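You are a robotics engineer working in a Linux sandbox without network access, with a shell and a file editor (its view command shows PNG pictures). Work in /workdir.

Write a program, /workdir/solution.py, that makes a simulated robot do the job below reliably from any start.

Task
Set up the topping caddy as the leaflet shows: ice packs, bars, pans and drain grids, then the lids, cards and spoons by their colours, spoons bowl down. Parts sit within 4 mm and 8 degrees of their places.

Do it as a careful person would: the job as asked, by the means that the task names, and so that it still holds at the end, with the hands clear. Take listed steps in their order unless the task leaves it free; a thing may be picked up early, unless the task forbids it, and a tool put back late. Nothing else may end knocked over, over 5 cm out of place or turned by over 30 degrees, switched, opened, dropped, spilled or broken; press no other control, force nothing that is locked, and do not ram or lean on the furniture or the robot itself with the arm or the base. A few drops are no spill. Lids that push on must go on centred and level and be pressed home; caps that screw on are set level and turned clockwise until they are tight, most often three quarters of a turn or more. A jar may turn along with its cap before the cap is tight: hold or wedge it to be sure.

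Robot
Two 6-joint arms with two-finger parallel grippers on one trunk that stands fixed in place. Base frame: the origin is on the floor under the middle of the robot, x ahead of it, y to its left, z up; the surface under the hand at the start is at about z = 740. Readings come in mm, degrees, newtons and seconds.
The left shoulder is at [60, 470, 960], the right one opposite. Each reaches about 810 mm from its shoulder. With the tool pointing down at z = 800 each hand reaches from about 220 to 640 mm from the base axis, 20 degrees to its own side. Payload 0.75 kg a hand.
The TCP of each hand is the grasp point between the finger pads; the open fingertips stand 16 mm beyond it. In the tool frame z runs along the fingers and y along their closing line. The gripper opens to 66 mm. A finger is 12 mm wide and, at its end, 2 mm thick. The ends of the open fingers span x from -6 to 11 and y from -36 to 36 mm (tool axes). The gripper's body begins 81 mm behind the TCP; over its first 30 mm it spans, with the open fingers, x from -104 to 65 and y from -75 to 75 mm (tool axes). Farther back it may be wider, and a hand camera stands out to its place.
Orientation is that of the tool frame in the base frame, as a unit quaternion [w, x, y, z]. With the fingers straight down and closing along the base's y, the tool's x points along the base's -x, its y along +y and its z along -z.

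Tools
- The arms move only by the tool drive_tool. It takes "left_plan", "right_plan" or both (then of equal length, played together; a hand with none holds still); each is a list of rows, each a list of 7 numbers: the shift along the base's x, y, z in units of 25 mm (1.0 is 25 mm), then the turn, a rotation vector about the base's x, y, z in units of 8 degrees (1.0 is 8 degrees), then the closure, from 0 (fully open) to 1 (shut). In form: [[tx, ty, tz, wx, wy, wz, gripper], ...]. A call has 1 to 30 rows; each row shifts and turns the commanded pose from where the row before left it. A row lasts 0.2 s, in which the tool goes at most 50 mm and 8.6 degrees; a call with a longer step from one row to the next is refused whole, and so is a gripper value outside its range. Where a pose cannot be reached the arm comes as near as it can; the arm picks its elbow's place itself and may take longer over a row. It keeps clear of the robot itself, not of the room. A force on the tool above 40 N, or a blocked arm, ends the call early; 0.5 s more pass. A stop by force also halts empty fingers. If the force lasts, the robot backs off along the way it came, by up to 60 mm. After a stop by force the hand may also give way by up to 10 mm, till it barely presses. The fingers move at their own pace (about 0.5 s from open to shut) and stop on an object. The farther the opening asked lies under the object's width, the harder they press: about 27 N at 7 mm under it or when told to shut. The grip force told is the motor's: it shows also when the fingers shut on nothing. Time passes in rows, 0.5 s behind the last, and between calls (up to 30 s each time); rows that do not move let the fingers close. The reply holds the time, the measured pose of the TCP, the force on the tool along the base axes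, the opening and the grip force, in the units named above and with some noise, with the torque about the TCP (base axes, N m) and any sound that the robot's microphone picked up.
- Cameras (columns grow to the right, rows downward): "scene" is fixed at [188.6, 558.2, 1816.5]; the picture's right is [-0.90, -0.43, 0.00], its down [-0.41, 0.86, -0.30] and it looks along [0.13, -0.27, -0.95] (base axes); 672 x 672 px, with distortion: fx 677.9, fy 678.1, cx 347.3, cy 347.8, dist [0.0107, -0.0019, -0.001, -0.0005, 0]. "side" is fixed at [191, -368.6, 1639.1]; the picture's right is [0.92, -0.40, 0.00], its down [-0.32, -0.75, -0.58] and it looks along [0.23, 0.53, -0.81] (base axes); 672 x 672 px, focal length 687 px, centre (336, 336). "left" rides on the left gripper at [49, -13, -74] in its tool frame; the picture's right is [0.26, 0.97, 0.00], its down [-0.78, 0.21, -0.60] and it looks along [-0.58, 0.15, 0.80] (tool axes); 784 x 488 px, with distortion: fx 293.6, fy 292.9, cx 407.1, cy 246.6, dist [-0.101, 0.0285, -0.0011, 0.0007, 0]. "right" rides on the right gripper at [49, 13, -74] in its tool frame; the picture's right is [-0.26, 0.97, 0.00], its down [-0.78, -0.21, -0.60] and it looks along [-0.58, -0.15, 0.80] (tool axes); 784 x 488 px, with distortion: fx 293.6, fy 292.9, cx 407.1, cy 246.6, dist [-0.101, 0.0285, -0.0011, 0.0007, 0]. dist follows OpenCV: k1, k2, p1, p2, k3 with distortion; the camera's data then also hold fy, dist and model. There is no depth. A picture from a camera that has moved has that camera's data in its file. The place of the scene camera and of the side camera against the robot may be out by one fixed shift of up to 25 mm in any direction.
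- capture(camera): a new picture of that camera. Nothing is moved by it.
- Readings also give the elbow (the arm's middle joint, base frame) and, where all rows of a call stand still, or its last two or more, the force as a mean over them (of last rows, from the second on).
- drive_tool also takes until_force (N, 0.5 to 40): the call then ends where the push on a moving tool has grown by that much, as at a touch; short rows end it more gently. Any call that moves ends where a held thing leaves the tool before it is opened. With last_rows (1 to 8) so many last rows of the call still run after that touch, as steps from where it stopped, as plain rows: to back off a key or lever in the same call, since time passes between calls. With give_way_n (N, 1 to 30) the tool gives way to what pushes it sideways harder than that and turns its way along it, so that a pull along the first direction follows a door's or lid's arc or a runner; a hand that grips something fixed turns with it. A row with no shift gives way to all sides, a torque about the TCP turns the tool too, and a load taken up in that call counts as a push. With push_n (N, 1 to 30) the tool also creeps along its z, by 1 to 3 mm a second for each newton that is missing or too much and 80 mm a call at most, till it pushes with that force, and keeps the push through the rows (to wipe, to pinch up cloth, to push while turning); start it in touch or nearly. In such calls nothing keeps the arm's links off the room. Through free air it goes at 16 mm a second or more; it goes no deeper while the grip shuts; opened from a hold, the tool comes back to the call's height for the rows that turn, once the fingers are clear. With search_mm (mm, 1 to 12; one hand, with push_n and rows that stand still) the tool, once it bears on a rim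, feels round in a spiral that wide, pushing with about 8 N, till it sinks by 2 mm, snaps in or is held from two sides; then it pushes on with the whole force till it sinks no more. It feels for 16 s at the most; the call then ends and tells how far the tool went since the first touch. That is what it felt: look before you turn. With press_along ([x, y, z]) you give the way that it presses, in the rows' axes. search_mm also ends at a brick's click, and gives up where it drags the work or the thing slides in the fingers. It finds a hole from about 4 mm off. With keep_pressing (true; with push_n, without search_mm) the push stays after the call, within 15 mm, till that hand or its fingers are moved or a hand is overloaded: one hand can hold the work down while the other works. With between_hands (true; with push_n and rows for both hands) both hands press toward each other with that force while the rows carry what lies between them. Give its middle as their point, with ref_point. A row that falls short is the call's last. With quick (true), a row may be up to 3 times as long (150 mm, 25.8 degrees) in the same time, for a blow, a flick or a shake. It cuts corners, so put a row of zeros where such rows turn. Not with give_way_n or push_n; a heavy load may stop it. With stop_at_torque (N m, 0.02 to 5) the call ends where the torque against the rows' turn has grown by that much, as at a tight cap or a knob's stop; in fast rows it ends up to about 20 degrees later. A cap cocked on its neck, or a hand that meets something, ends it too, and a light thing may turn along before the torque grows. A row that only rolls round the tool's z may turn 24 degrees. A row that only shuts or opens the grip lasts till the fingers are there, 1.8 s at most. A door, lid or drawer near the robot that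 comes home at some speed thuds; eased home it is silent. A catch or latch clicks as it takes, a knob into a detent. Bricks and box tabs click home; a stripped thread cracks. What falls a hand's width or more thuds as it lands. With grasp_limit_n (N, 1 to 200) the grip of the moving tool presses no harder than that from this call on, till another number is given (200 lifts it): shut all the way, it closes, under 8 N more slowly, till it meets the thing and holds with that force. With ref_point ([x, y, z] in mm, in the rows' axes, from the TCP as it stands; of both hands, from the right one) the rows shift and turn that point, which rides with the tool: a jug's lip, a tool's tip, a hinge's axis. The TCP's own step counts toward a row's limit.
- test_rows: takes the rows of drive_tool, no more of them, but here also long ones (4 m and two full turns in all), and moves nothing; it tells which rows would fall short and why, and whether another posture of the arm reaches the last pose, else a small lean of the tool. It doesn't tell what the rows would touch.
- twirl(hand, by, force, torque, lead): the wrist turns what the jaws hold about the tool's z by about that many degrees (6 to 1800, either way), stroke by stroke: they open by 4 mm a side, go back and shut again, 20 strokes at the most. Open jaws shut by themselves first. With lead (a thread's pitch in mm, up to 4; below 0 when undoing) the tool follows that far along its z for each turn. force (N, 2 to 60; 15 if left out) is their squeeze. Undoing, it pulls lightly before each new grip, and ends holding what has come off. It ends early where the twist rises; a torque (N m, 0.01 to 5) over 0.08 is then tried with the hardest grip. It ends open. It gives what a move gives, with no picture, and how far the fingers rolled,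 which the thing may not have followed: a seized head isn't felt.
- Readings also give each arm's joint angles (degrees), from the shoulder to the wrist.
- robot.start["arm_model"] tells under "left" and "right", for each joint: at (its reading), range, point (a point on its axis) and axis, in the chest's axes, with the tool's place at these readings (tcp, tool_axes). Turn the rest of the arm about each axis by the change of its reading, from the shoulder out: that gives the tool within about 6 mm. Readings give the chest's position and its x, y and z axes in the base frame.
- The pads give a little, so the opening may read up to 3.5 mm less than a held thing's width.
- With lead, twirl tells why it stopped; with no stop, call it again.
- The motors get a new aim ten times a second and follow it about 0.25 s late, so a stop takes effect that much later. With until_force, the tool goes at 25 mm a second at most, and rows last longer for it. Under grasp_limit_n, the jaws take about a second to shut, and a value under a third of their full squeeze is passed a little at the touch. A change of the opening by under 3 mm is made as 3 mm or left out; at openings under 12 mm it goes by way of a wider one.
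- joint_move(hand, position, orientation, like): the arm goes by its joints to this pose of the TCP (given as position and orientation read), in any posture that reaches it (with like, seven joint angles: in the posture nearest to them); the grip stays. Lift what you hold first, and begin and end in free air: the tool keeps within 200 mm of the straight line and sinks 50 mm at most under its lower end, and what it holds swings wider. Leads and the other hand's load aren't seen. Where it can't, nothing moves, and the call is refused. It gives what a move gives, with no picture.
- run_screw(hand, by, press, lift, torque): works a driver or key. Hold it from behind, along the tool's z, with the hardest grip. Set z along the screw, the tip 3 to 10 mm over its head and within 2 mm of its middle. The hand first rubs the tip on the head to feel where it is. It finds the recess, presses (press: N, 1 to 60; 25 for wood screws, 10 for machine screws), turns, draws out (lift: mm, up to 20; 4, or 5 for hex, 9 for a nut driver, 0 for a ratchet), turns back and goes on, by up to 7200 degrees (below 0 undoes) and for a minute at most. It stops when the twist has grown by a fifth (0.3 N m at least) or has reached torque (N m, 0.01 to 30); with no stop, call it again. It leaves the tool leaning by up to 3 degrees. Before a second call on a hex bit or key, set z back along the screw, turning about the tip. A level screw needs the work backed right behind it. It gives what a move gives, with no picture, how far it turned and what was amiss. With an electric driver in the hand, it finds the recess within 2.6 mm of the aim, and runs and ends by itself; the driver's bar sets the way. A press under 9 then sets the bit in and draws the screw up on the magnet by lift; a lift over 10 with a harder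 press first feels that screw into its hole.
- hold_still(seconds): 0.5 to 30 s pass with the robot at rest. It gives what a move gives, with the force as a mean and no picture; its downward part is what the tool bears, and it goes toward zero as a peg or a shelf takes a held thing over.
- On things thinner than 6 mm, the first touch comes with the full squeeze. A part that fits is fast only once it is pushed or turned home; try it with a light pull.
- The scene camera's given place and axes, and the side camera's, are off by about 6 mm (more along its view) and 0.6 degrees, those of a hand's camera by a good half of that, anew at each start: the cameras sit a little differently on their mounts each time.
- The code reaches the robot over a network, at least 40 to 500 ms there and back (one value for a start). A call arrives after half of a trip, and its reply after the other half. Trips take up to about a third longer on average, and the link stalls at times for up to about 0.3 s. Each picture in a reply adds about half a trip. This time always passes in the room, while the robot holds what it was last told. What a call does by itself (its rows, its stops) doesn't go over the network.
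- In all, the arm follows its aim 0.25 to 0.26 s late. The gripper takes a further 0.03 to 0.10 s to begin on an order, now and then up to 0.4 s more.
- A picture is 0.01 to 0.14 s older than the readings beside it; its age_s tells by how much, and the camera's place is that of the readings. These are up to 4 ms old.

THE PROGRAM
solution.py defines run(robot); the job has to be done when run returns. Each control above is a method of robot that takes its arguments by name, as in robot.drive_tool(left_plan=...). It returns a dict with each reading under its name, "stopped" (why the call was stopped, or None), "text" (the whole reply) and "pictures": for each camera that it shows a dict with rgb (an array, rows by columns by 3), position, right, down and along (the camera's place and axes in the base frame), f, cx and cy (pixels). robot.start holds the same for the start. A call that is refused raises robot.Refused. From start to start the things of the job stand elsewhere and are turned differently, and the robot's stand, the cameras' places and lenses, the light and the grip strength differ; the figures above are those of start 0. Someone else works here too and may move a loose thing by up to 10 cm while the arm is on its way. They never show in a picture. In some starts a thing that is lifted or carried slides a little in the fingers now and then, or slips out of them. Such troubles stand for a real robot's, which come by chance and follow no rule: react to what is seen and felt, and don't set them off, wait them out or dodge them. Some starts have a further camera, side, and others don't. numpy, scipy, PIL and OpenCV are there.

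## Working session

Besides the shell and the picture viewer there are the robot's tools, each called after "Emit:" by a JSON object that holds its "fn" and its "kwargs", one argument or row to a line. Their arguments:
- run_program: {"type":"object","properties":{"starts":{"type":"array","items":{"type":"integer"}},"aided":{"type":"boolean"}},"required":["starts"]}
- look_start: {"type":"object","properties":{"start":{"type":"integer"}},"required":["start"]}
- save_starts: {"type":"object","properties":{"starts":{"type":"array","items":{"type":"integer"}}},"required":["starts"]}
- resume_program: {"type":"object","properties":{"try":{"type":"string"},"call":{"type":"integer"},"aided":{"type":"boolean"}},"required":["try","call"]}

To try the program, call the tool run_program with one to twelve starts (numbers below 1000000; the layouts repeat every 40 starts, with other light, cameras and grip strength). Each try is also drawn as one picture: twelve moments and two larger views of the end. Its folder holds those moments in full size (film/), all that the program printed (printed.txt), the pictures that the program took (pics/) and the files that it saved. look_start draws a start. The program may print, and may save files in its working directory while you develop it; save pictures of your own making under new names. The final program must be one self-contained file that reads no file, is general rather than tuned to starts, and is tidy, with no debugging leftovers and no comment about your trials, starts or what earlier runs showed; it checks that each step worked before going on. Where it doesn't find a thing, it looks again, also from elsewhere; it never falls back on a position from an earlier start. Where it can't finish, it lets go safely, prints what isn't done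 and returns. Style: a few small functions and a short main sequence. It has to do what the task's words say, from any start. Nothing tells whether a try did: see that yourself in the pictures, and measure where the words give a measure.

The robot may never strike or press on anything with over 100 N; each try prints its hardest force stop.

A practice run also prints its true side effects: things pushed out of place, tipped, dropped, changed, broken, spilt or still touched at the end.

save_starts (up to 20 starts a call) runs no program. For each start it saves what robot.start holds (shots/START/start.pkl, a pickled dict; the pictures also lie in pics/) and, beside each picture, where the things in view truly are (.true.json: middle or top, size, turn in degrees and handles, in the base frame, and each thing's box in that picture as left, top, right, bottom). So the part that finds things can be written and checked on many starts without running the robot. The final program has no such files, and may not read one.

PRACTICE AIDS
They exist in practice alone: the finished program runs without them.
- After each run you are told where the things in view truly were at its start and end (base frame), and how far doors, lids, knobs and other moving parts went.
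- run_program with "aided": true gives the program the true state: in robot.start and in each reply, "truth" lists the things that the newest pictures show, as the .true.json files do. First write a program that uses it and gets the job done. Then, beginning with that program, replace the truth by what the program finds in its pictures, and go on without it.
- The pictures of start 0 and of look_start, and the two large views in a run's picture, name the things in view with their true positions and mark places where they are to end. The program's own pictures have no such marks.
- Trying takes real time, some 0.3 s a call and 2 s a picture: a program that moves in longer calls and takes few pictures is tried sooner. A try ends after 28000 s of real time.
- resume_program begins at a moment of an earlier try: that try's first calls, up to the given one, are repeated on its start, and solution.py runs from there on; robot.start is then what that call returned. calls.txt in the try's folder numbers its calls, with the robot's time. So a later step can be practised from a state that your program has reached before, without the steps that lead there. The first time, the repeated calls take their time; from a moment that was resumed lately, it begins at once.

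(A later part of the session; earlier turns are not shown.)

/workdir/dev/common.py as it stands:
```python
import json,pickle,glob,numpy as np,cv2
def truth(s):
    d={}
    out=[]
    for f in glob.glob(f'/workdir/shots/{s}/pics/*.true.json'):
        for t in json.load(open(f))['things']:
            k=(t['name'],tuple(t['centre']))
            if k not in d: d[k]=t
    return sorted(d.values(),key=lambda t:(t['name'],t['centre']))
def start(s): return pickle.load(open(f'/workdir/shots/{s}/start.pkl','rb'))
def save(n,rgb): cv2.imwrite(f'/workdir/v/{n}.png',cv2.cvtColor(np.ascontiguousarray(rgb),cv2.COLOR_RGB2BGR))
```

Emit:
{"fn": "run_program", "kwargs": {
  "starts": [0],
  "aided": true
}}

```text
start 0: the program ran to its end; ended at 9 s after 7 calls; force stops 0; side effects: none; picture: runs/003_start0/film.png
truly, at the start (base frame, mm): topping caddy middle [416.0, 248.0, 775.0], turned -22.0 degrees; ice pack middle [512.0, 42.0, 754.0], turned -93.0 degrees; pan bar middle [362.0, -138.0, 756.0], turned -90.0 degrees; ice pack middle [512.0, -36.0, 754.0], turned -87.0 degrees; pan bar middle [362.0, -174.0, 756.0], turned -90.0 degrees; topping pan middle [352.0, 660.0, 769.0], turned -90.0 degrees; drain grid middle [357.0, 44.0, 758.0], turned -90.0 degrees; yellow pan lid middle [493.0, 566.0, 758.0], turned -90.0 degrees; cheese card middle [584.0, 479.0, 764.0], turned -90.0 degrees; yellow topping spoon middle [530.0, -134.0, 753.0], turned 90.0 degrees; topping pan middle [352.0, 566.0, 769.0], turned -90.0 degrees; drain grid middle [357.0, -22.0, 758.0], turned -90.0 degrees; green pan lid middle [494.0, 472.0, 758.0], turned -90.0 degrees; chives card middle [583.0, 655.0, 764.0], turned -90.0 degrees; green topping spoon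 middle [530.0, -172.0, 753.0], turned 90.0 degrees; topping pan middle [353.0, 472.0, 769.0], turned -90.0 degrees
truly, at the end (base frame, mm): topping caddy middle [416.0, 248.0, 775.0], turned -22.0 degrees; ice pack middle [512.0, 42.0, 754.0], turned -93.0 degrees; pan bar middle [362.0, -138.0, 756.0], turned -90.0 degrees; ice pack middle [512.0, -36.0, 754.0], turned -87.0 degrees; pan bar middle [362.0, -174.0, 756.0], turned -90.0 degrees; topping pan middle [352.0, 660.0, 769.0], turned -90.0 degrees; drain grid middle [357.0, 44.0, 758.0], turned -90.0 degrees; yellow pan lid middle [493.0, 566.0, 758.0], turned -90.0 degrees; cheese card middle [584.0, 479.0, 764.0], turned -90.0 degrees; yellow topping spoon middle [530.0, -134.0, 753.0], turned 90.0 degrees; topping pan middle [352.0, 566.0, 769.0], turned -90.0 degrees; drain grid middle [357.0, -22.0, 758.0], turned -90.0 degrees; green pan lid middle [494.0, 472.0, 758.0], turned -90.0 degrees; chives card middle [583.0, 655.0, 764.0], turned -90.0 degrees; green topping spoon middle [530.0, -172.0, 753.0], turned 90.0 degrees; topping pan middle [353.0, 472.0, 769.0], turned -90.0 degrees
left_position: [419.2, 424.0, 1097.3]
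left_orientation: [-0.007, 0.0, 1.0, -0.001]
left_contact_force: [-0.7, 0.4, 0.1]
left_mean force: [0.55, 0.01, 0.31]
left_ft_torque: [-0.07, 0.06, -0.02]
left_finger_gap: 66.0
left_finger_force: 0.0
left_joint angles: [7.2, 1.6, 0.0, 81.0, 0.2, 98.3, 7.2]
left_elbow: [126.9, 462.0, 1258.2]
right_position: [299.9, -300.3, 1052.6]
right_orientation: [-0.004, 0.002, 1.0, 0.004]
right_contact_force: [3.6, 2.7, 1.5]
right_mean force: [2.98, 2.03, 1.71]
right_ft_torque: [-0.07, 0.09, 0.01]
right_finger_gap: 66.0
right_finger_force: 0.0
right_joint angles: [34.8, -12.2, 0.0, 104.8, 0.7, 87.6, 34.9]
right_elbow: [55.9, -473.1, 1266.1]
right joints allow a turn about the tool's z of: [140.0, -210.0]
chest position: [0.1, 0.1, 960.1]
chest axes: [[1.0, 0.0, 0.0], [0.0, 1.0, 0.0], [0.0, 0.0, 1.0]]
['stopped', 'text', 'time_s', 'left_position', 'left_orientation', 'left_contact_force', 'left_mean force', 'left_ft_torque', 'left_finger_gap', 'left_finger_force', 'left_joint angles', 'left_elbow', 'right_position', 'right_orientation', 'right_contact_force', 'right_mean force', 'right_ft_torque', 'right_finger_gap', 'right_finger_force', 'right_joint angles', 'right_elbow', "right joints allow a turn about the tool's z of", 'chest position', 'chest axes', 'truth', 'pictures']
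go left [416. 248. 950.] 0.8246870040893555 [] [413.7, 249.8, 952.6] [ 0.1 -0.2 -0.2]
0.8883247375488281 taken ['stopped', 'text', 'taken', 'truth', 'pictures']
go left [416. 248. 880.] 0.4947934150695801 [] [417.0, 247.7, 884.8] [-0.1 -0.5  0. ]
time_s: 9.3
left_position: [416.8, 247.8, 884.5]
left_orientation: [0.004, 0.001, 1.0, 0.0]
left_contact_force: [1.0, -0.8, 1.4]
left_mean force: [0.55, 0.27, 1.88]
left_ft_torque: [0.0, 0.12, -0.01]
left_finger_gap: 66.0
left_finger_force: 0.0
left_joint angles: [32.0, 18.9, 0.0, 98.9, -0.2, 61.8, 32.0]
left_elbow: [190.0, 389.1, 1223.9]
right_position: [299.5, -300.6, 1052.4]
right_orientation: [-0.004, 0.002, 1.0, 0.004]
right_contact_force: [1.8, 2.4, 1.1]
right_mean force: [2.57, 1.96, 0.85]
right_ft_torque: [-0.06, 0.02, 0.0]
right_finger_gap: 66.0
right_finger_force: 0.1
right_joint angles: [34.8, -12.3, 0.0, 104.9, 0.7, 87.6, 34.9]
right_elbow: [55.0, -472.8, 1266.1]
chest position: [0.1, 0.1, 960.1]
chest axes: [[1.0, 0.0, 0.0], [0.0, 1.0, 0.0], [0.0, 0.0, 1.0]]
left hand would fall short: row 1 (row 1: the arm is stretched; short by 304.0 mm and 0.0 degrees; no clear posture reaches the last pose from here)
```

```bash
cd /workdir; ls -R runs/003_start0; head -c 2500 runs/003_start0/printed.txt | cut -c1-700; echo; grep -n "drive_tool\|^go" runs/003_start0/printed.txt | cut -c1-500; cat runs/003_start0/calls.txt | cut -c1-200
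```

```text
runs/003_start0:
calls.txt
film
film.png
pics
printed.txt
solution.py

runs/003_start0/film:
00_0s.png
01_0s.png
02_0s.png
03_6s.png
04_6s.png
05_6s.png
06_6s.png
07_6s.png
08_6s.png
09_9s.png
10_9s.png
11_9s.png

runs/003_start0/pics:
000_left.json
000_left.png
000_right.json
000_right.png
000_scene.json
000_scene.png
000_side.json
000_side.png
004_left.json
004_left.png
006_left.json
006_left.png
['stopped', 'text', 'time_s', 'left_position', 'left_orientation', 'left_contact_force', 'left_ft_torque', 'left_finger_gap', 'left_finger_force', 'left_joint angles', 'left_elbow', 'right_position', 'right_orientation', 'right_contact_force', 'right_ft_torque', 'right_finger_gap', 'right_finger_force', 'right_joint angles', 'right_elbow', 'chest position', 'chest axes', 'truth', 'pictures', 'arm_model']
[{'name': 'topping caddy', 'centre': [416.0, 248.0, 775.0], 'size': [244.0, 202.0, 70.0], 'yaw': -22.0, 'tilt': 0, 'foot_top_z': [740.0, 810.0]}, {'name': 'ice pack', 'centre': [512.0, 42.0, 754.0], 'size': [50.0, 95.0, 20.0], 'yaw': -93.0, 'tilt': 0, 'foot_top_z': [744.0, 764.0]}, {'name': 'pan bar', 'centre': [362.0, -138.0, 756.0], 'size': [12.0, 125.0, 12.0], 'yaw': -90.0, 'tilt': 0, 'foot_top_z': [750.0, 762.0]}, {'name': 'ice pack', 'centre': [512.0, -36.0, 754.0], 'size': [50.0, 95.0, 20.0], 'yaw': -87.0, 'tilt': 0, 'foot_top_z': [744.0, 764.0]}, {'name': 'pan bar', 'centre': [362.0, -174.0, 756.0], 'size': [12.0, 125.0, 12.0], 'yaw': -90.0, 'tilt': 0, 'foot_top_z': [750.0, 762.0]}, {

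4:go right [ 300. -300. 1050.] 1.0786433219909668 [] [299.9, -300.3, 1052.6] [ 0.5  0.5 -0.2]
28:go left [416. 248. 950.] 0.8246870040893555 [] [413.7, 249.8, 952.6] [ 0.1 -0.2 -0.2]
30:go left [416. 248. 880.] 0.4947934150695801 [] [417.0, 247.7, 884.8] [-0.1 -0.5  0. ]
1 3.4 s drive_tool
2 6.4 s drive_tool
3 6.5 s capture
4 8.1 s drive_tool
5 8.2 s capture
6 9.3 s hold_still
7 9.4 s test_rows
```

View /workdir/runs/003_start0/film.png

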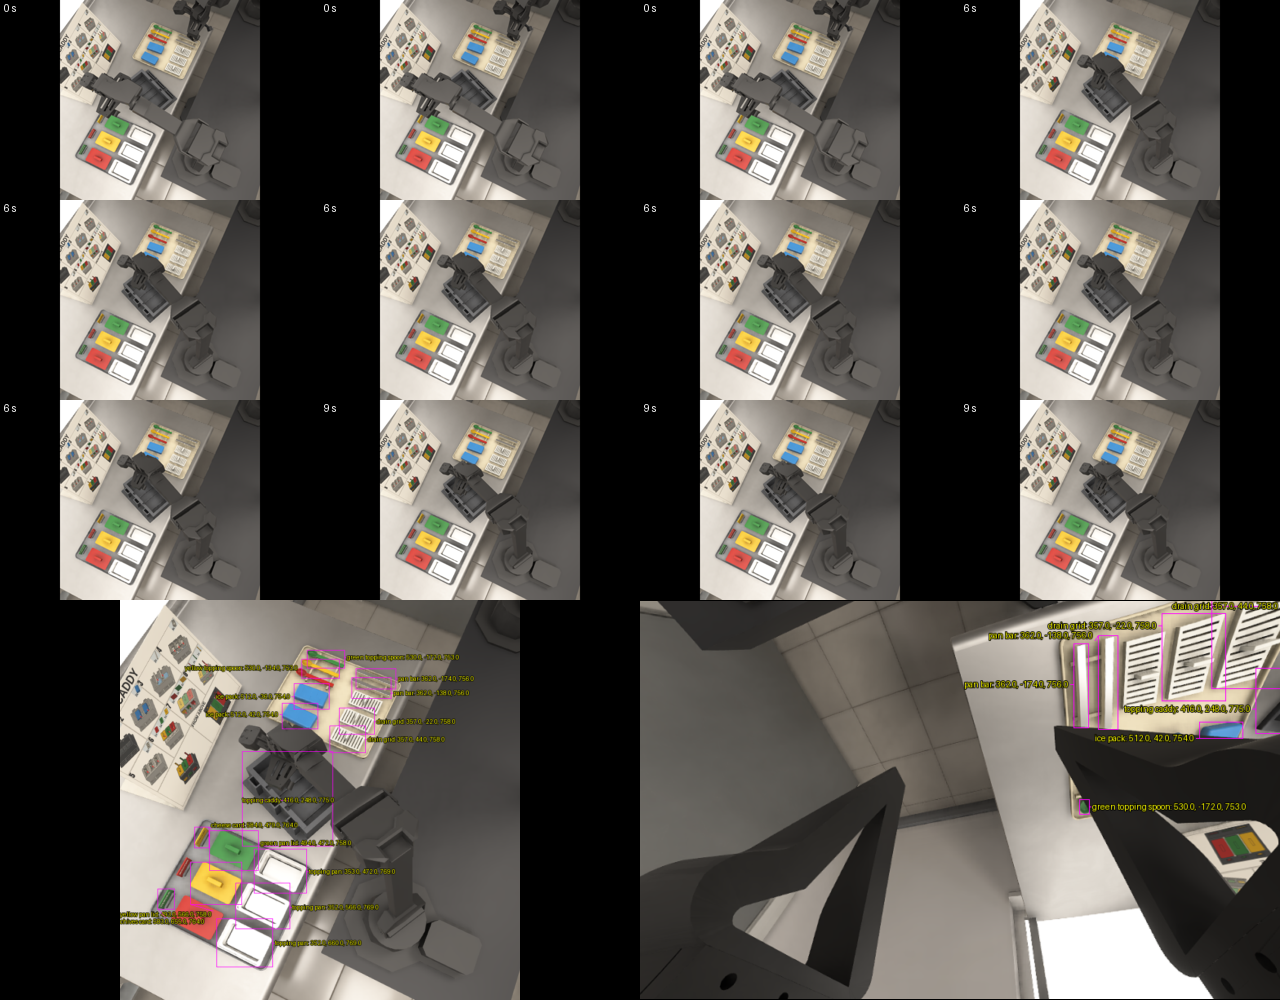

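```bash
cd /workdir; python3 -c "
import cv2,numpy as np
a=[cv2.imread(f'runs/003_start0/pics/00{i}_left.png') for i in (4,6)]
a=np.vstack(a); a=(255*(a/255.)**0.6).astype('uint8')
cv2.imwrite('v/a.png',cv2.resize(a,None,fx=1.4,fy=1.4,interpolation=cv2.INTER_CUBIC))"
```

```text
(no output)
```

View /workdir/v/a.png

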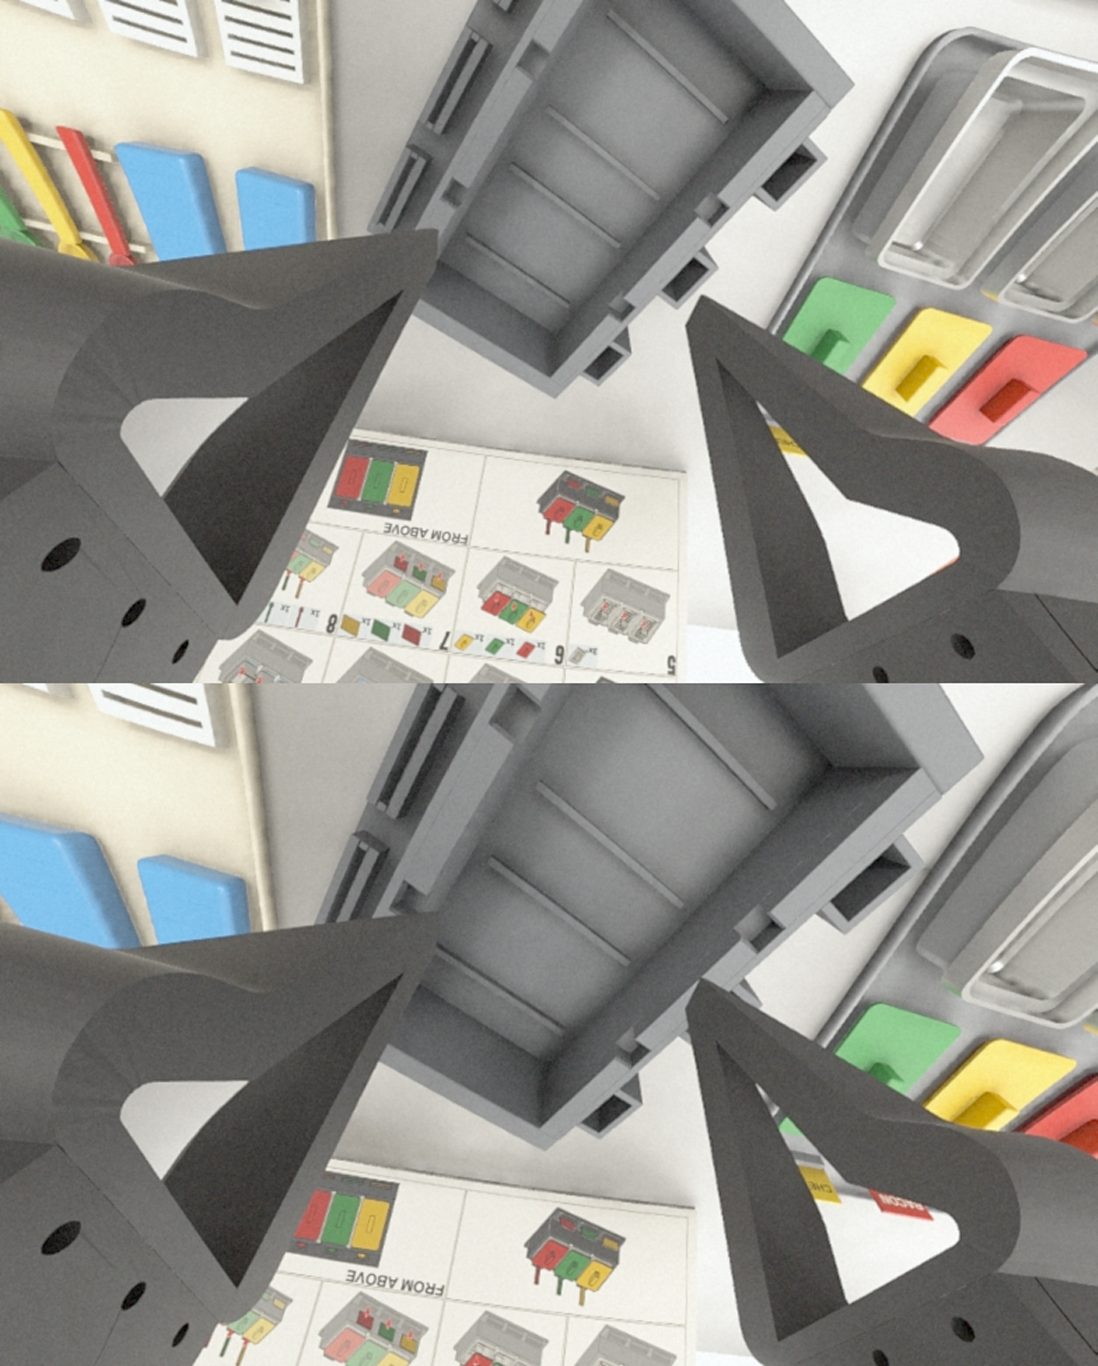

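```bash
cd /workdir; cat > solution.py <<'E'
import numpy as np, pickle, time
from scipy.spatial.transform import Rotation as Rot
def R_of(q): return Rot.from_quat([q[1],q[2],q[3],q[0]])
DOWN=Rot.from_matrix(np.diag([-1.,1,-1]))
def ori(yaw,lean=0,roll=0): return Rot.from_euler('z',yaw,degrees=True)*Rot.from_euler('y',-lean,degrees=True)*Rot.from_euler('x',roll,degrees=True)*DOWN
def run(robot):
    st=robot.start
    cmd={h:[np.array(st[h+'_position']),R_of(st[h+'_orientation'])] for h in ('left','right')}
    log=[]
    def go(h,p,R,g=0):
        p=np.array(p,float)
        d=p-cmd[h][0]; w=np.degrees((R*cmd[h][1].inv()).as_rotvec())
        n=int(max(np.linalg.norm(d)/25,np.linalg.norm(w)/7,1))+1
        rows=[[*(d/n/25),*(w/n/8),g]]*n+[[0,0,0,0,0,0,g]]*2
        r=robot.drive_tool(**{h+'_plan':[list(map(float,x)) for x in rows]})
        cmd[h]=[p,R]
        print('go',h,p,r['stopped'],r[h+'_position'],np.degrees((R_of(r[h+'_orientation'])*R.inv()).as_rotvec()).round(1))
        return r
    def shot(h,p,R,g=0,tag=''):
        r=go(h,p,R,g); c=robot.capture(camera=h)
        log.append(dict(hand=h,tag=tag,read={k:v for k,v in r.items() if k not in('pictures','text')},pic=c['pictures'][h]))
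    def around(h,c,yaws,back,z,lean,tag):
        for y in yaws:
            u=np.array([np.cos(np.radians(y)),np.sin(np.radians(y)),0])
            shot(h,np.array([c[0],c[1],z])-back*u,ori(y,lean),0,tag)
    go('right',[300,-300,1050],DOWN)
    around('left',[416,248],[-22,-67,-112,-157],30,930,-15,'caddy')
    around('left',[416,248],[-157,-112,-67,-22,23,68],70,880,0,'caddy')
    around('left',[416,248],[68,23,-22,-67,-112],0,880,-20,'caddy')
    go('left',[400,400,900],DOWN)
    around('left',[352,566],[-90,-45,0,45,90],20,850,-10,'pan')
    around('left',[493,566],[90,45,0,-45,-90],20,820,-5,'lid')
    around('left',[583,566],[-60,0,60],30,820,10,'card')
    go('left',[300,450,1000],DOWN)
    go('right',[357,-60,900],DOWN)
    around('right',[357,-22],[-30,0,45,90],20,810,0,'grid')
    around('right',[362,-156],[90,45,0,-45],20,810,0,'bar')
    around('right',[530,-134],[-20,0,45,90],30,810,5,'spoon')
    around('right',[512,-36],[45,0],50,820,15,'ice')
    go('right',[300,-300,1050],DOWN)
    for g in (0,0.25,0.5,0.75,1):
        shot('left',[400,400,960],DOWN,g,'fing'); shot('right',[400,-200,960],DOWN,g,'fing')
    pickle.dump(log,open('views.pkl','wb'))
E
cd dev; python3 -c "
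from common import *
L=np.array([60,470]);R=np.array([60,-470])
for s in range(40):
    T=truth(s)
    def f(n): return ' '.join('%d/%d'%(np.linalg.norm(t['centre'][:2]-L),np.linalg.norm(t['centre'][:2]-R)) for t in T if n in t['name'])
    print(s,'cad',f('caddy'),[t['yaw'] for t in T if 'caddy' in t['name']],'| ice',f('ice'),'| grid',f('grid'),'| sp',f('spoon'),'| card',f('card'))
" | cut -c1-150
```

```text
0 cad 419/801 [-22.0] | ice 678/626 622/682 | grid 574/537 519/593 | sp 795/556 765/577 | card 524/1084 554/1240
1 cad 503/751 [180.0] | ice 773/559 712/606 | grid 680/450 621/501 | sp 895/510 863/525 | card 537/998 535/1151
2 cad 563/681 [-164.0] | ice 789/601 852/564 | grid 704/476 763/436 | sp 976/541 944/549 | card 610/945 579/1089
3 cad 493/789 [11.0] | ice 762/641 709/692 | grid 649/540 597/592 | sp 873/581 844/600 | card 580/1067 594/1219
4 cad 539/794 [5.0] | ice 811/661 758/709 | grid 697/551 646/599 | sp 922/612 893/628 | card 635/1055 634/1200
5 cad 509/826 [-85.0] | ice 748/638 695/691 | grid 634/541 583/596 | sp 860/574 831/593 | card 580/1067 594/1219
6 cad 531/724 [83.0] | ice 836/592 776/634 | grid 736/472 680/516 | sp 955/556 924/568 | card 596/985 579/1132
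7 cad 587/744 [-91.0] | ice 826/595 770/640 | grid 722/480 668/528 | sp 944/552 913/565 | card 592/975 573/1122
8 cad 585/730 [-88.0] | ice 846/624 790/666 | grid 740/505 686/549 | sp 963/585 933/598 | card 645/1015 629/1158
9 cad 557/709 [15.0] | ice 758/634 818/592 | grid 664/518 721/473 | sp 939/556 907/567 | card 589/977 575/1127
10 cad 546/721 [-93.0] | ice 744/637 804/593 | grid 650/523 707/476 | sp 925/553 893/565 | card 596/985 579/1132
11 cad 508/750 [-101.0] | ice 768/569 709/618 | grid 670/465 613/516 | sp 888/516 857/533 | card 537/998 535/1151
12 cad 568/724 [-78.0] | ice 762/617 823/576 | grid 672/499 730/454 | sp 946/542 914/552 | card 596/985 579/1132
13 cad 578/743 [-81.0] | ice 820/582 760/625 | grid 724/463 667/509 | sp 941/546 910/558 | card 595/989 577/1135
14 cad 591/728 [-97.0] | ice 818/587 759/630 | grid 720/469 663/515 | sp 938/548 907/560 | card 596/985 579/1132
15 cad 475/796 [-21.0] | ice 740/642 686/694 | grid 631/542 578/594 | sp 855/583 825/601 | card 580/1067 594/1219
16 cad 569/737 [-101.0] | ice 761/627 822/586 | grid 671/508 728/465 | sp 944/551 913/562 | card 596/985 579/1132
17 cad 593/696 [-84.0] | ice 779/611 842/574 | grid 693/487 752/446 | sp 966/548 933/556 | card 610/945 579/1089
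18 cad 561/691 [-90.0] | ice 818/587 759/630 | grid 720/469 663/515 | sp 938/548 907/560 | card 586/976 568/1124
19 cad 576/805 [99.0] | ice 813/656 758/700 | grid 704/540 651/586 | sp 928/612 898/626 | card 635/1055 634/1200
20 cad 587/750 [89.0] | ice 751/638 812/596 | grid 660/520 718/476 | sp 934/561 903/573 | card 596/985 579/1132
21 cad 562/703 [-175.0] | ice 837/583 781/630 | grid 729/472 676/521 | sp 952/537 923/552 | card 596/985 579/1132
22 cad 481/727 [-90.0] | ice 750/571 722/655 | grid 652/470 595/523 | sp 870/514 839/532 | card 528/989 528/1143
23 cad 495/774 [-92.0] | ice 709/605 687/690 | grid 609/510 552/564 | sp 828/541 797/561 | card 522/1030 532/1184
24 cad 441/770 [-75.0] | ice 731/595 674/648 | grid 627/499 572/553 | sp 848/532 817/551 | card 530/1041 545/1196
25 cad 584/799 [-77.0] | ice 760/690 819/650 | grid 663/568 719/526 | sp 938/616 907/628 | card 635/1055 634/1200
26 cad 484/788 [-97.0] | ice 709/601 652/657 | grid 605/509 550/565 | sp 826/534 795/555 | card 530/1041 545/1196
27 cad 552/692 [11.0] | ice 775/628 868/626 | grid 683/508 740/464 | sp 957/554 926/565 | card 596/985 579/1132
28 cad 604/689 [-89.0] | ice 853/561 793/602 | grid 756/439 699/483 | sp 974/528 943/538 | card 610/945 579/1089
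29 cad 489/797 [-90.0] | ice 740/637 687/691 | grid 630/540 577/593 | sp 854/575 825/594 | card 580/1067 594/1219
30 cad 460/801 [-90.0] | ice 651/651 711/599 | grid 558/552 616/498 | sp 832/540 801/559 | card 530/1041 545/1196
31 cad 565/835 [-175.0] | ice 777/684 725/732 | grid 664/574 605/663 | sp 889/630 860/647 | card 630/1095 642/1243
32 cad 504/770 [-87.0] | ice 751/576 735/654 | grid 651/476 610/596 | sp 871/518 840/535 | card 537/998 535/1151
33 cad 559/715 [-102.0] | ice 814/590 754/634 | grid 715/473 658/520 | sp 934/550 903/563 | card 596/985 579/1132
34 cad 509/747 [-97.0] | ice 776/617 719/664 | grid 673/507 618/557 | sp 894/566 864/581 | card 586/1025 584/1175
35 cad 522/822 [-87.0] | ice 777/684 725/732 | grid 576/632 664/574 | sp 889/630 860/647 | card 630/1095 642/1243
36 cad 512/823 [-91.0] | ice 685/685 745/639 | grid 591/573 648/525 | sp 866/593 834/607 | card 580/1067 594/1219
37 cad 584/696 [-176.0] | ice 858/563 797/603 | grid 761/440 703/483 | sp 978/531 947/541 | card 610/945 579/1089
38 cad 506/739 [-161.0] | ice 786/602 728/649 | grid 683/492 628/541 | sp 903/552 873/568 | card 585/1024 580/1172
39 cad 499/734 [-85.0] | ice 766/569 709/621 | grid 662/471 607/525 | sp 883/509 853/528 | card 537/998 535/1151
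```

Emit:
{"fn": "run_program", "kwargs": {
  "starts": [0]
}}

```text
start 0: the program ran to its end; ended at 141 s after 109 calls; force stops 0; side effects: none; picture: runs/004_start0/film.png
truly, at the start (base frame, mm): topping caddy middle [416.0, 248.0, 775.0], turned -22.0 degrees; ice pack middle [512.0, 42.0, 754.0], turned -93.0 degrees; pan bar middle [362.0, -138.0, 756.0], turned -90.0 degrees; ice pack middle [512.0, -36.0, 754.0], turned -87.0 degrees; pan bar middle [362.0, -174.0, 756.0], turned -90.0 degrees; topping pan middle [352.0, 660.0, 769.0], turned -90.0 degrees; drain grid middle [357.0, 44.0, 758.0], turned -90.0 degrees; yellow pan lid middle [493.0, 566.0, 758.0], turned -90.0 degrees; cheese card middle [584.0, 479.0, 764.0], turned -90.0 degrees; yellow topping spoon middle [530.0, -134.0, 753.0], turned 90.0 degrees; topping pan middle [352.0, 566.0, 769.0], turned -90.0 degrees; drain grid middle [357.0, -22.0, 758.0], turned -90.0 degrees; green pan lid middle [494.0, 472.0, 758.0], turned -90.0 degrees; chives card middle [583.0, 655.0, 764.0], turned -90.0 degrees; green topping spoon middle [530.0, -172.0, 753.0], turned 90.0 degrees; topping pan middle [353.0, 472.0, 769.0], turned -90.0 degrees
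truly, at the end (base frame, mm): topping caddy middle [416.0, 248.0, 775.0], turned -22.0 degrees; ice pack middle [512.0, 42.0, 754.0], turned -93.0 degrees; pan bar middle [362.0, -138.0, 756.0], turned -90.0 degrees; ice pack middle [512.0, -36.0, 754.0], turned -87.0 degrees; pan bar middle [362.0, -174.0, 756.0], turned -90.0 degrees; topping pan middle [352.0, 660.0, 769.0], turned -90.0 degrees; drain grid middle [357.0, 44.0, 758.0], turned -90.0 degrees; yellow pan lid middle [493.0, 566.0, 758.0], turned -90.0 degrees; cheese card middle [584.0, 479.0, 764.0], turned -90.0 degrees; yellow topping spoon middle [530.0, -134.0, 753.0], turned 90.0 degrees; topping pan middle [352.0, 566.0, 769.0], turned -90.0 degrees; drain grid middle [357.0, -22.0, 758.0], turned -90.0 degrees; green pan lid middle [494.0, 472.0, 758.0], turned -90.0 degrees; chives card middle [583.0, 655.0, 764.0], turned -90.0 degrees; green topping spoon middle [530.0, -172.0, 753.0], turned 90.0 degrees; topping pan middle [353.0, 472.0, 769.0], turned -90.0 degrees
t [478.85786438 580.14213562 820.        ] None [473.8, 575.6, 820.5] [-1.1  0.5  0.1]
go left [493. 586. 820.] None [487.0, 582.4, 821.4] [-1.1  1.6  0.3]
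go left [568.         591.98076211 820.        ] None [563.2, 588.8, 819.8] [-1.   0.8 -0.6]
go left [553. 566. 820.] None [546.5, 561.3, 809.0] [-0.8  0.9 -0.3]
go left [568.         540.01923789 820.        ] None [562.5, 537.2, 820.3] [ 0.7  0.3 -0.2]
go left [ 300.  450. 1000.] None [302.6, 448.2, 1003.9] [ 0.  -0.3  0.3]
go right [357. -60. 900.] None [354.6, -65.6, 903.2] [0.6 0.1 0. ]
go right [339.67949192 -12.         810.        ] None [337.1, -18.2, 811.8] [-0.6 -0.3 -0.2]
go right [337. -22. 810.] None [331.9, -27.6, 799.7] [-0.8  0.5 -0.1]
go right [342.85786438 -36.14213562 810.        ] None [337.7, -41.2, 800.7] [-0.6  1.7 -0.2]
go right [357. -42. 810.] None [351.5, -46.5, 809.0] [-0.4  2.  -0.2]
go right [ 362. -176.  810.] None [356.1, -177.9, 806.3] [-0.7  2.5 -0.2]
go right [ 347.85786438 -170.14213562  810.        ] None [345.1, -175.1, 806.9] [-0.   1.6 -0.2]
go right [ 342. -156.  810.] None [338.3, -162.1, 809.4] [0.1 0.6 0. ]
go right [ 347.85786438 -141.85786438  810.        ] None [345.1, -147.0, 814.7] [-0.3 -0.6 -0. ]
go right [ 501.80922138 -123.7393957   810.        ] None [496.6, -126.9, 812.2] [ 0.3 -0.1  0.1]
go right [ 500. -134.  810.] None [494.0, -138.8, 798.5] [-0.1  1.3 -0.2]
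go right [ 508.78679656 -155.21320344  810.        ] None [502.5, -158.2, 799.2] [0.1 2.2 0. ]
go right [ 530. -164.  810.] None [525.6, -166.2, 812.0] [ 0.3  1.9 -0.2]
go right [476.64466094 -71.35533906 820.        ] None [471.8, -76.0, 805.6] [-0.2  2.2  0.3]
go right [462. -36. 820.] None [459.5, -41.2, 821.5] [0.6 0.4 0.2]
go right [ 300. -300. 1050.] None [301.7, -298.4, 1052.6] [ 0.6  0.1 -0.2]
go left [400. 400. 960.] None [394.4, 399.3, 963.7] [-0.1  0.3  0.1]
go right [ 400. -200.  960.] None [397.9, -204.6, 963.9] [ 0.5  0.2 -0.2]
go left [400. 400. 960.] None [395.3, 399.2, 964.1] [0.  0.1 0.1]
go right [ 400. -200.  960.] None [398.1, -203.3, 964.1] [ 0.6  0.3 -0.2]
go left [400. 400. 960.] None [395.8, 399.1, 964.3] [0.1 0.  0.1]
go right [ 400. -200.  960.] None [398.1, -202.9, 964.3] [ 0.6  0.2 -0.3]
go left [400. 400. 960.] None [395.9, 399.0, 964.1] [0.1 0.  0.1]
go right [ 400. -200.  960.] None [398.0, -202.1, 964.5] [ 0.7  0.2 -0.3]
go left [400. 400. 960.] None [396.1, 399.2, 964.2] [0.2 0.  0.2]
go right [ 400. -200.  960.] None [398.3, -202.1, 964.4] [ 0.7  0.2 -0.3]
```

```bash
cd /workdir; ls runs/004_start0; cat >> dev/common.py <<'E'
def gam(a,g=0.6): return (255*(a/255.)**g).astype('uint8')
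def sheet(ims,n,scale=1,labels=None):
    ims=[cv2.resize(i,None,fx=scale,fy=scale,interpolation=cv2.INTER_CUBIC if scale>1 else cv2.INTER_AREA) if scale!=1 else i.copy() for i in ims]
    if labels is not None:
        for i,l in zip(ims,labels): cv2.putText(i,str(l),(4,18),0,0.6,(255,0,255),2)
    while len(ims)%n: ims.append(ims[0]*0)
    return np.vstack([np.hstack(ims[i:i+n]) for i in range(0,len(ims),n)])
E
cd dev; python3 -c "
from common import *
V=pickle.load(open('../runs/004_start0/views.pkl','rb'))
print([(i,v['tag']) for i,v in enumerate(V)])
idx=[0,1,2,3,5,7,10,11,12,14]
save('a',sheet([gam(V[i]['pic']['rgb'])[:360] for i in idx],2,1,idx))
"
```

```text
calls.txt
film
film.png
pics
printed.txt
solution.py
views.pkl
[(0, 'caddy'), (1, 'caddy'), (2, 'caddy'), (3, 'caddy'), (4, 'caddy'), (5, 'caddy'), (6, 'caddy'), (7, 'caddy'), (8, 'caddy'), (9, 'caddy'), (10, 'caddy'), (11, 'caddy'), (12, 'caddy'), (13, 'caddy'), (14, 'caddy'), (15, 'pan'), (16, 'pan'), (17, 'pan'), (18, 'pan'), (19, 'pan'), (20, 'lid'), (21, 'lid'), (22, 'lid'), (23, 'lid'), (24, 'lid'), (25, 'card'), (26, 'card'), (27, 'card'), (28, 'grid'), (29, 'grid'), (30, 'grid'), (31, 'grid'), (32, 'bar'), (33, 'bar'), (34, 'bar'), (35, 'bar'), (36, 'spoon'), (37, 'spoon'), (38, 'spoon'), (39, 'spoon'), (40, 'ice'), (41, 'ice'), (42, 'fing'), (43, 'fing'), (44, 'fing'), (45, 'fing'), (46, 'fing'), (47, 'fing'), (48, 'fing'), (49, 'fing'), (50, 'fing'), (51, 'fing')]
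```

View /workdir/v/a.png

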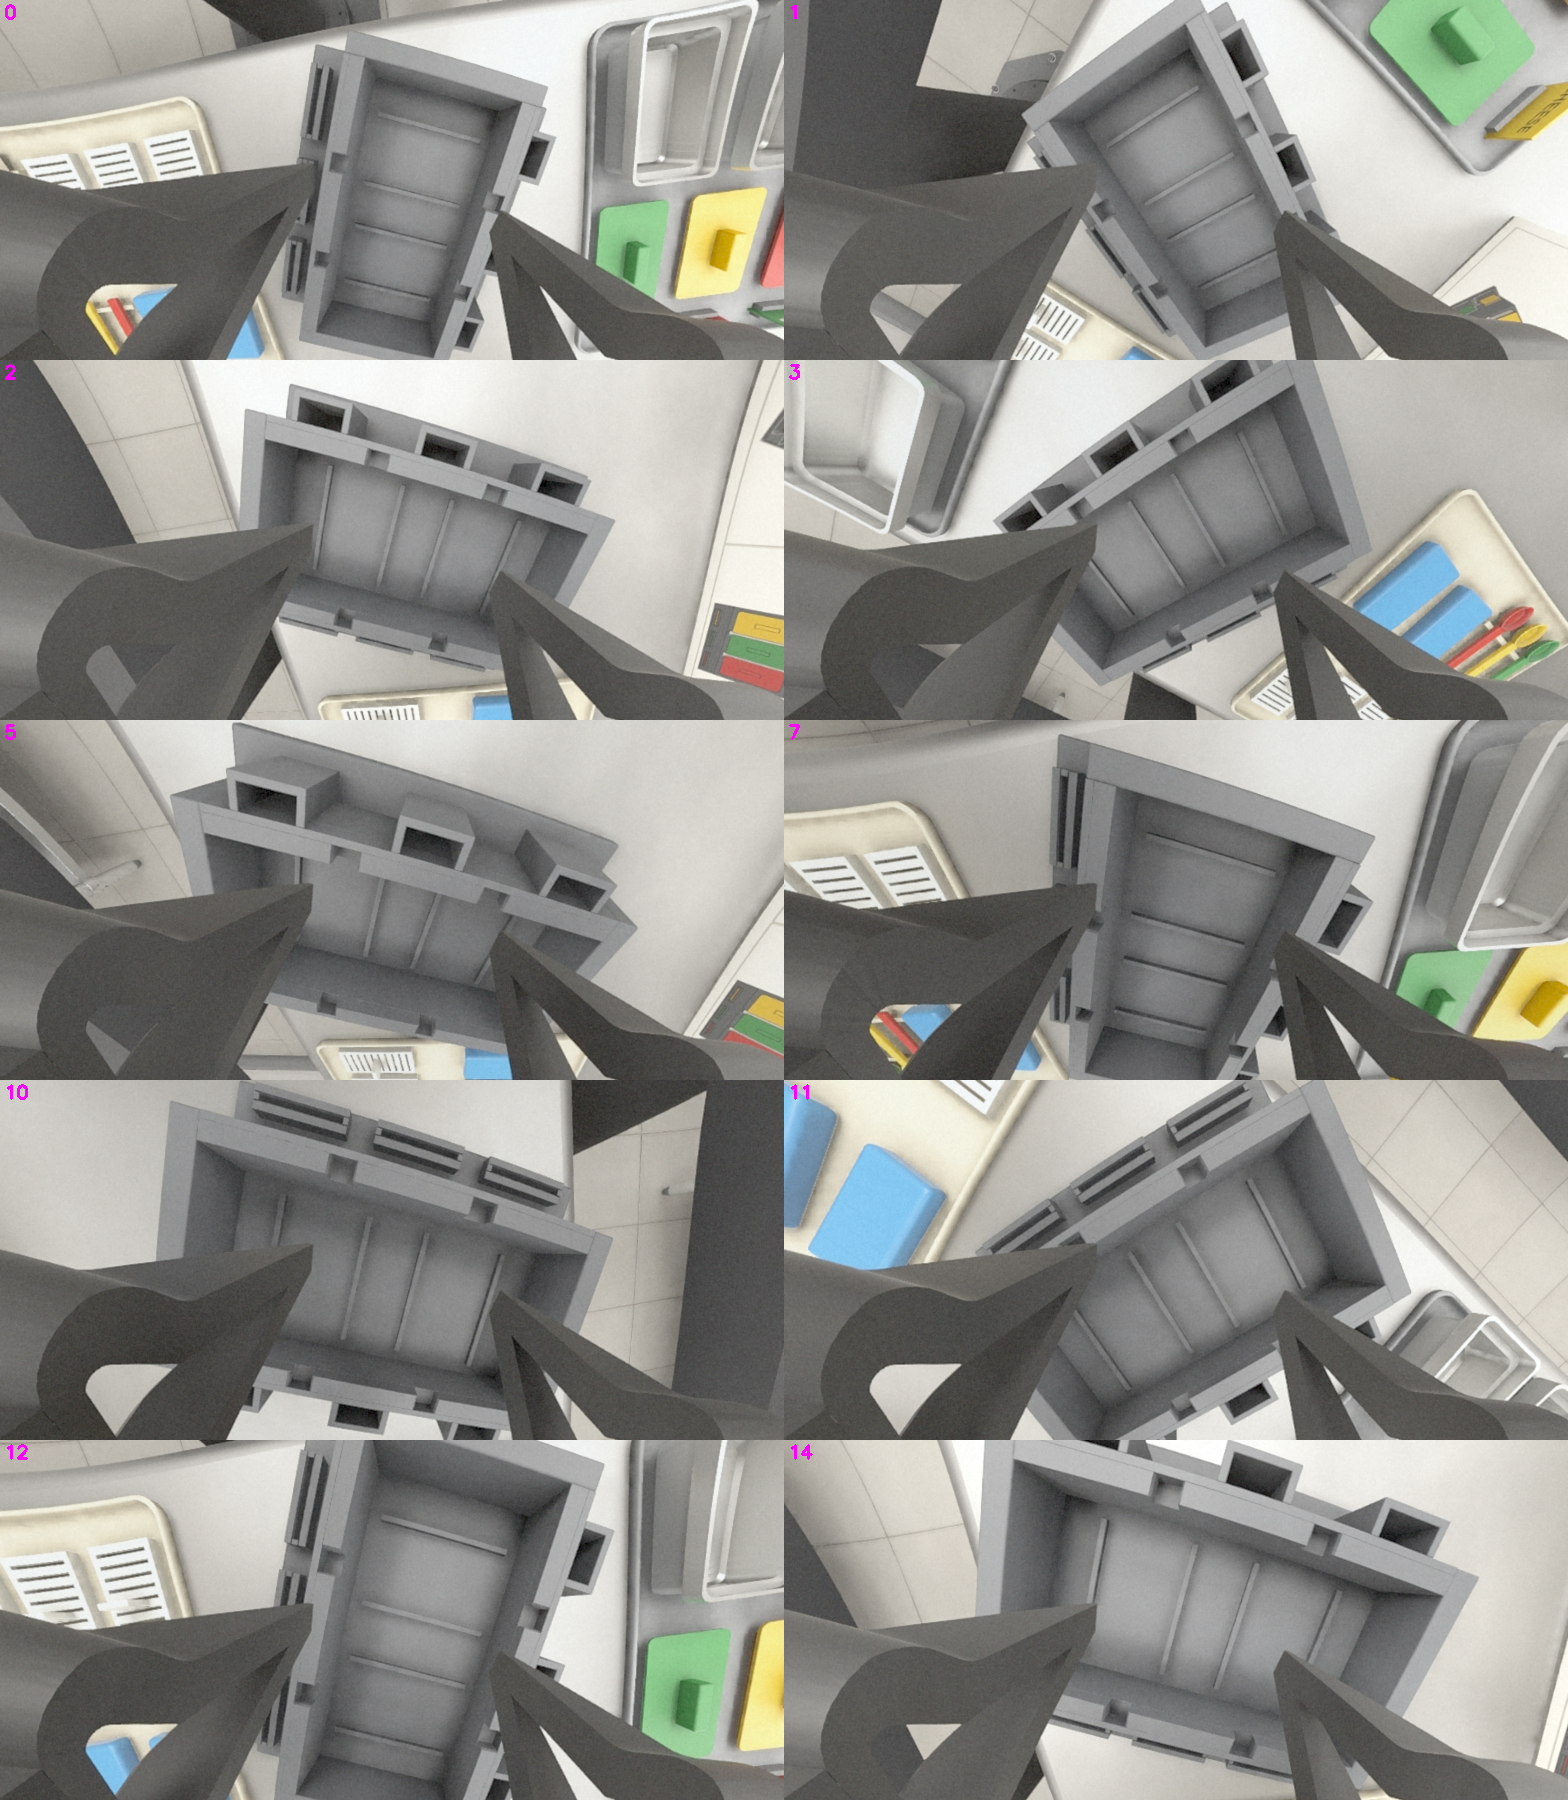

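```bash
cd /workdir/dev; python3 -c "
from common import *
V=pickle.load(open('../runs/004_start0/views.pkl','rb'))
idx=[15,16,17,20,22,25,26,27]
save('a',sheet([V[i]['pic']['rgb'][:300,60:724] for i in idx],2,1.1,idx))
idx=[29,31,32,34,36,37,39,41]
save('b',sheet([V[i]['pic']['rgb'][:300,60:724] for i in idx],2,1.1,idx))
"
```

```text
(no output)
```

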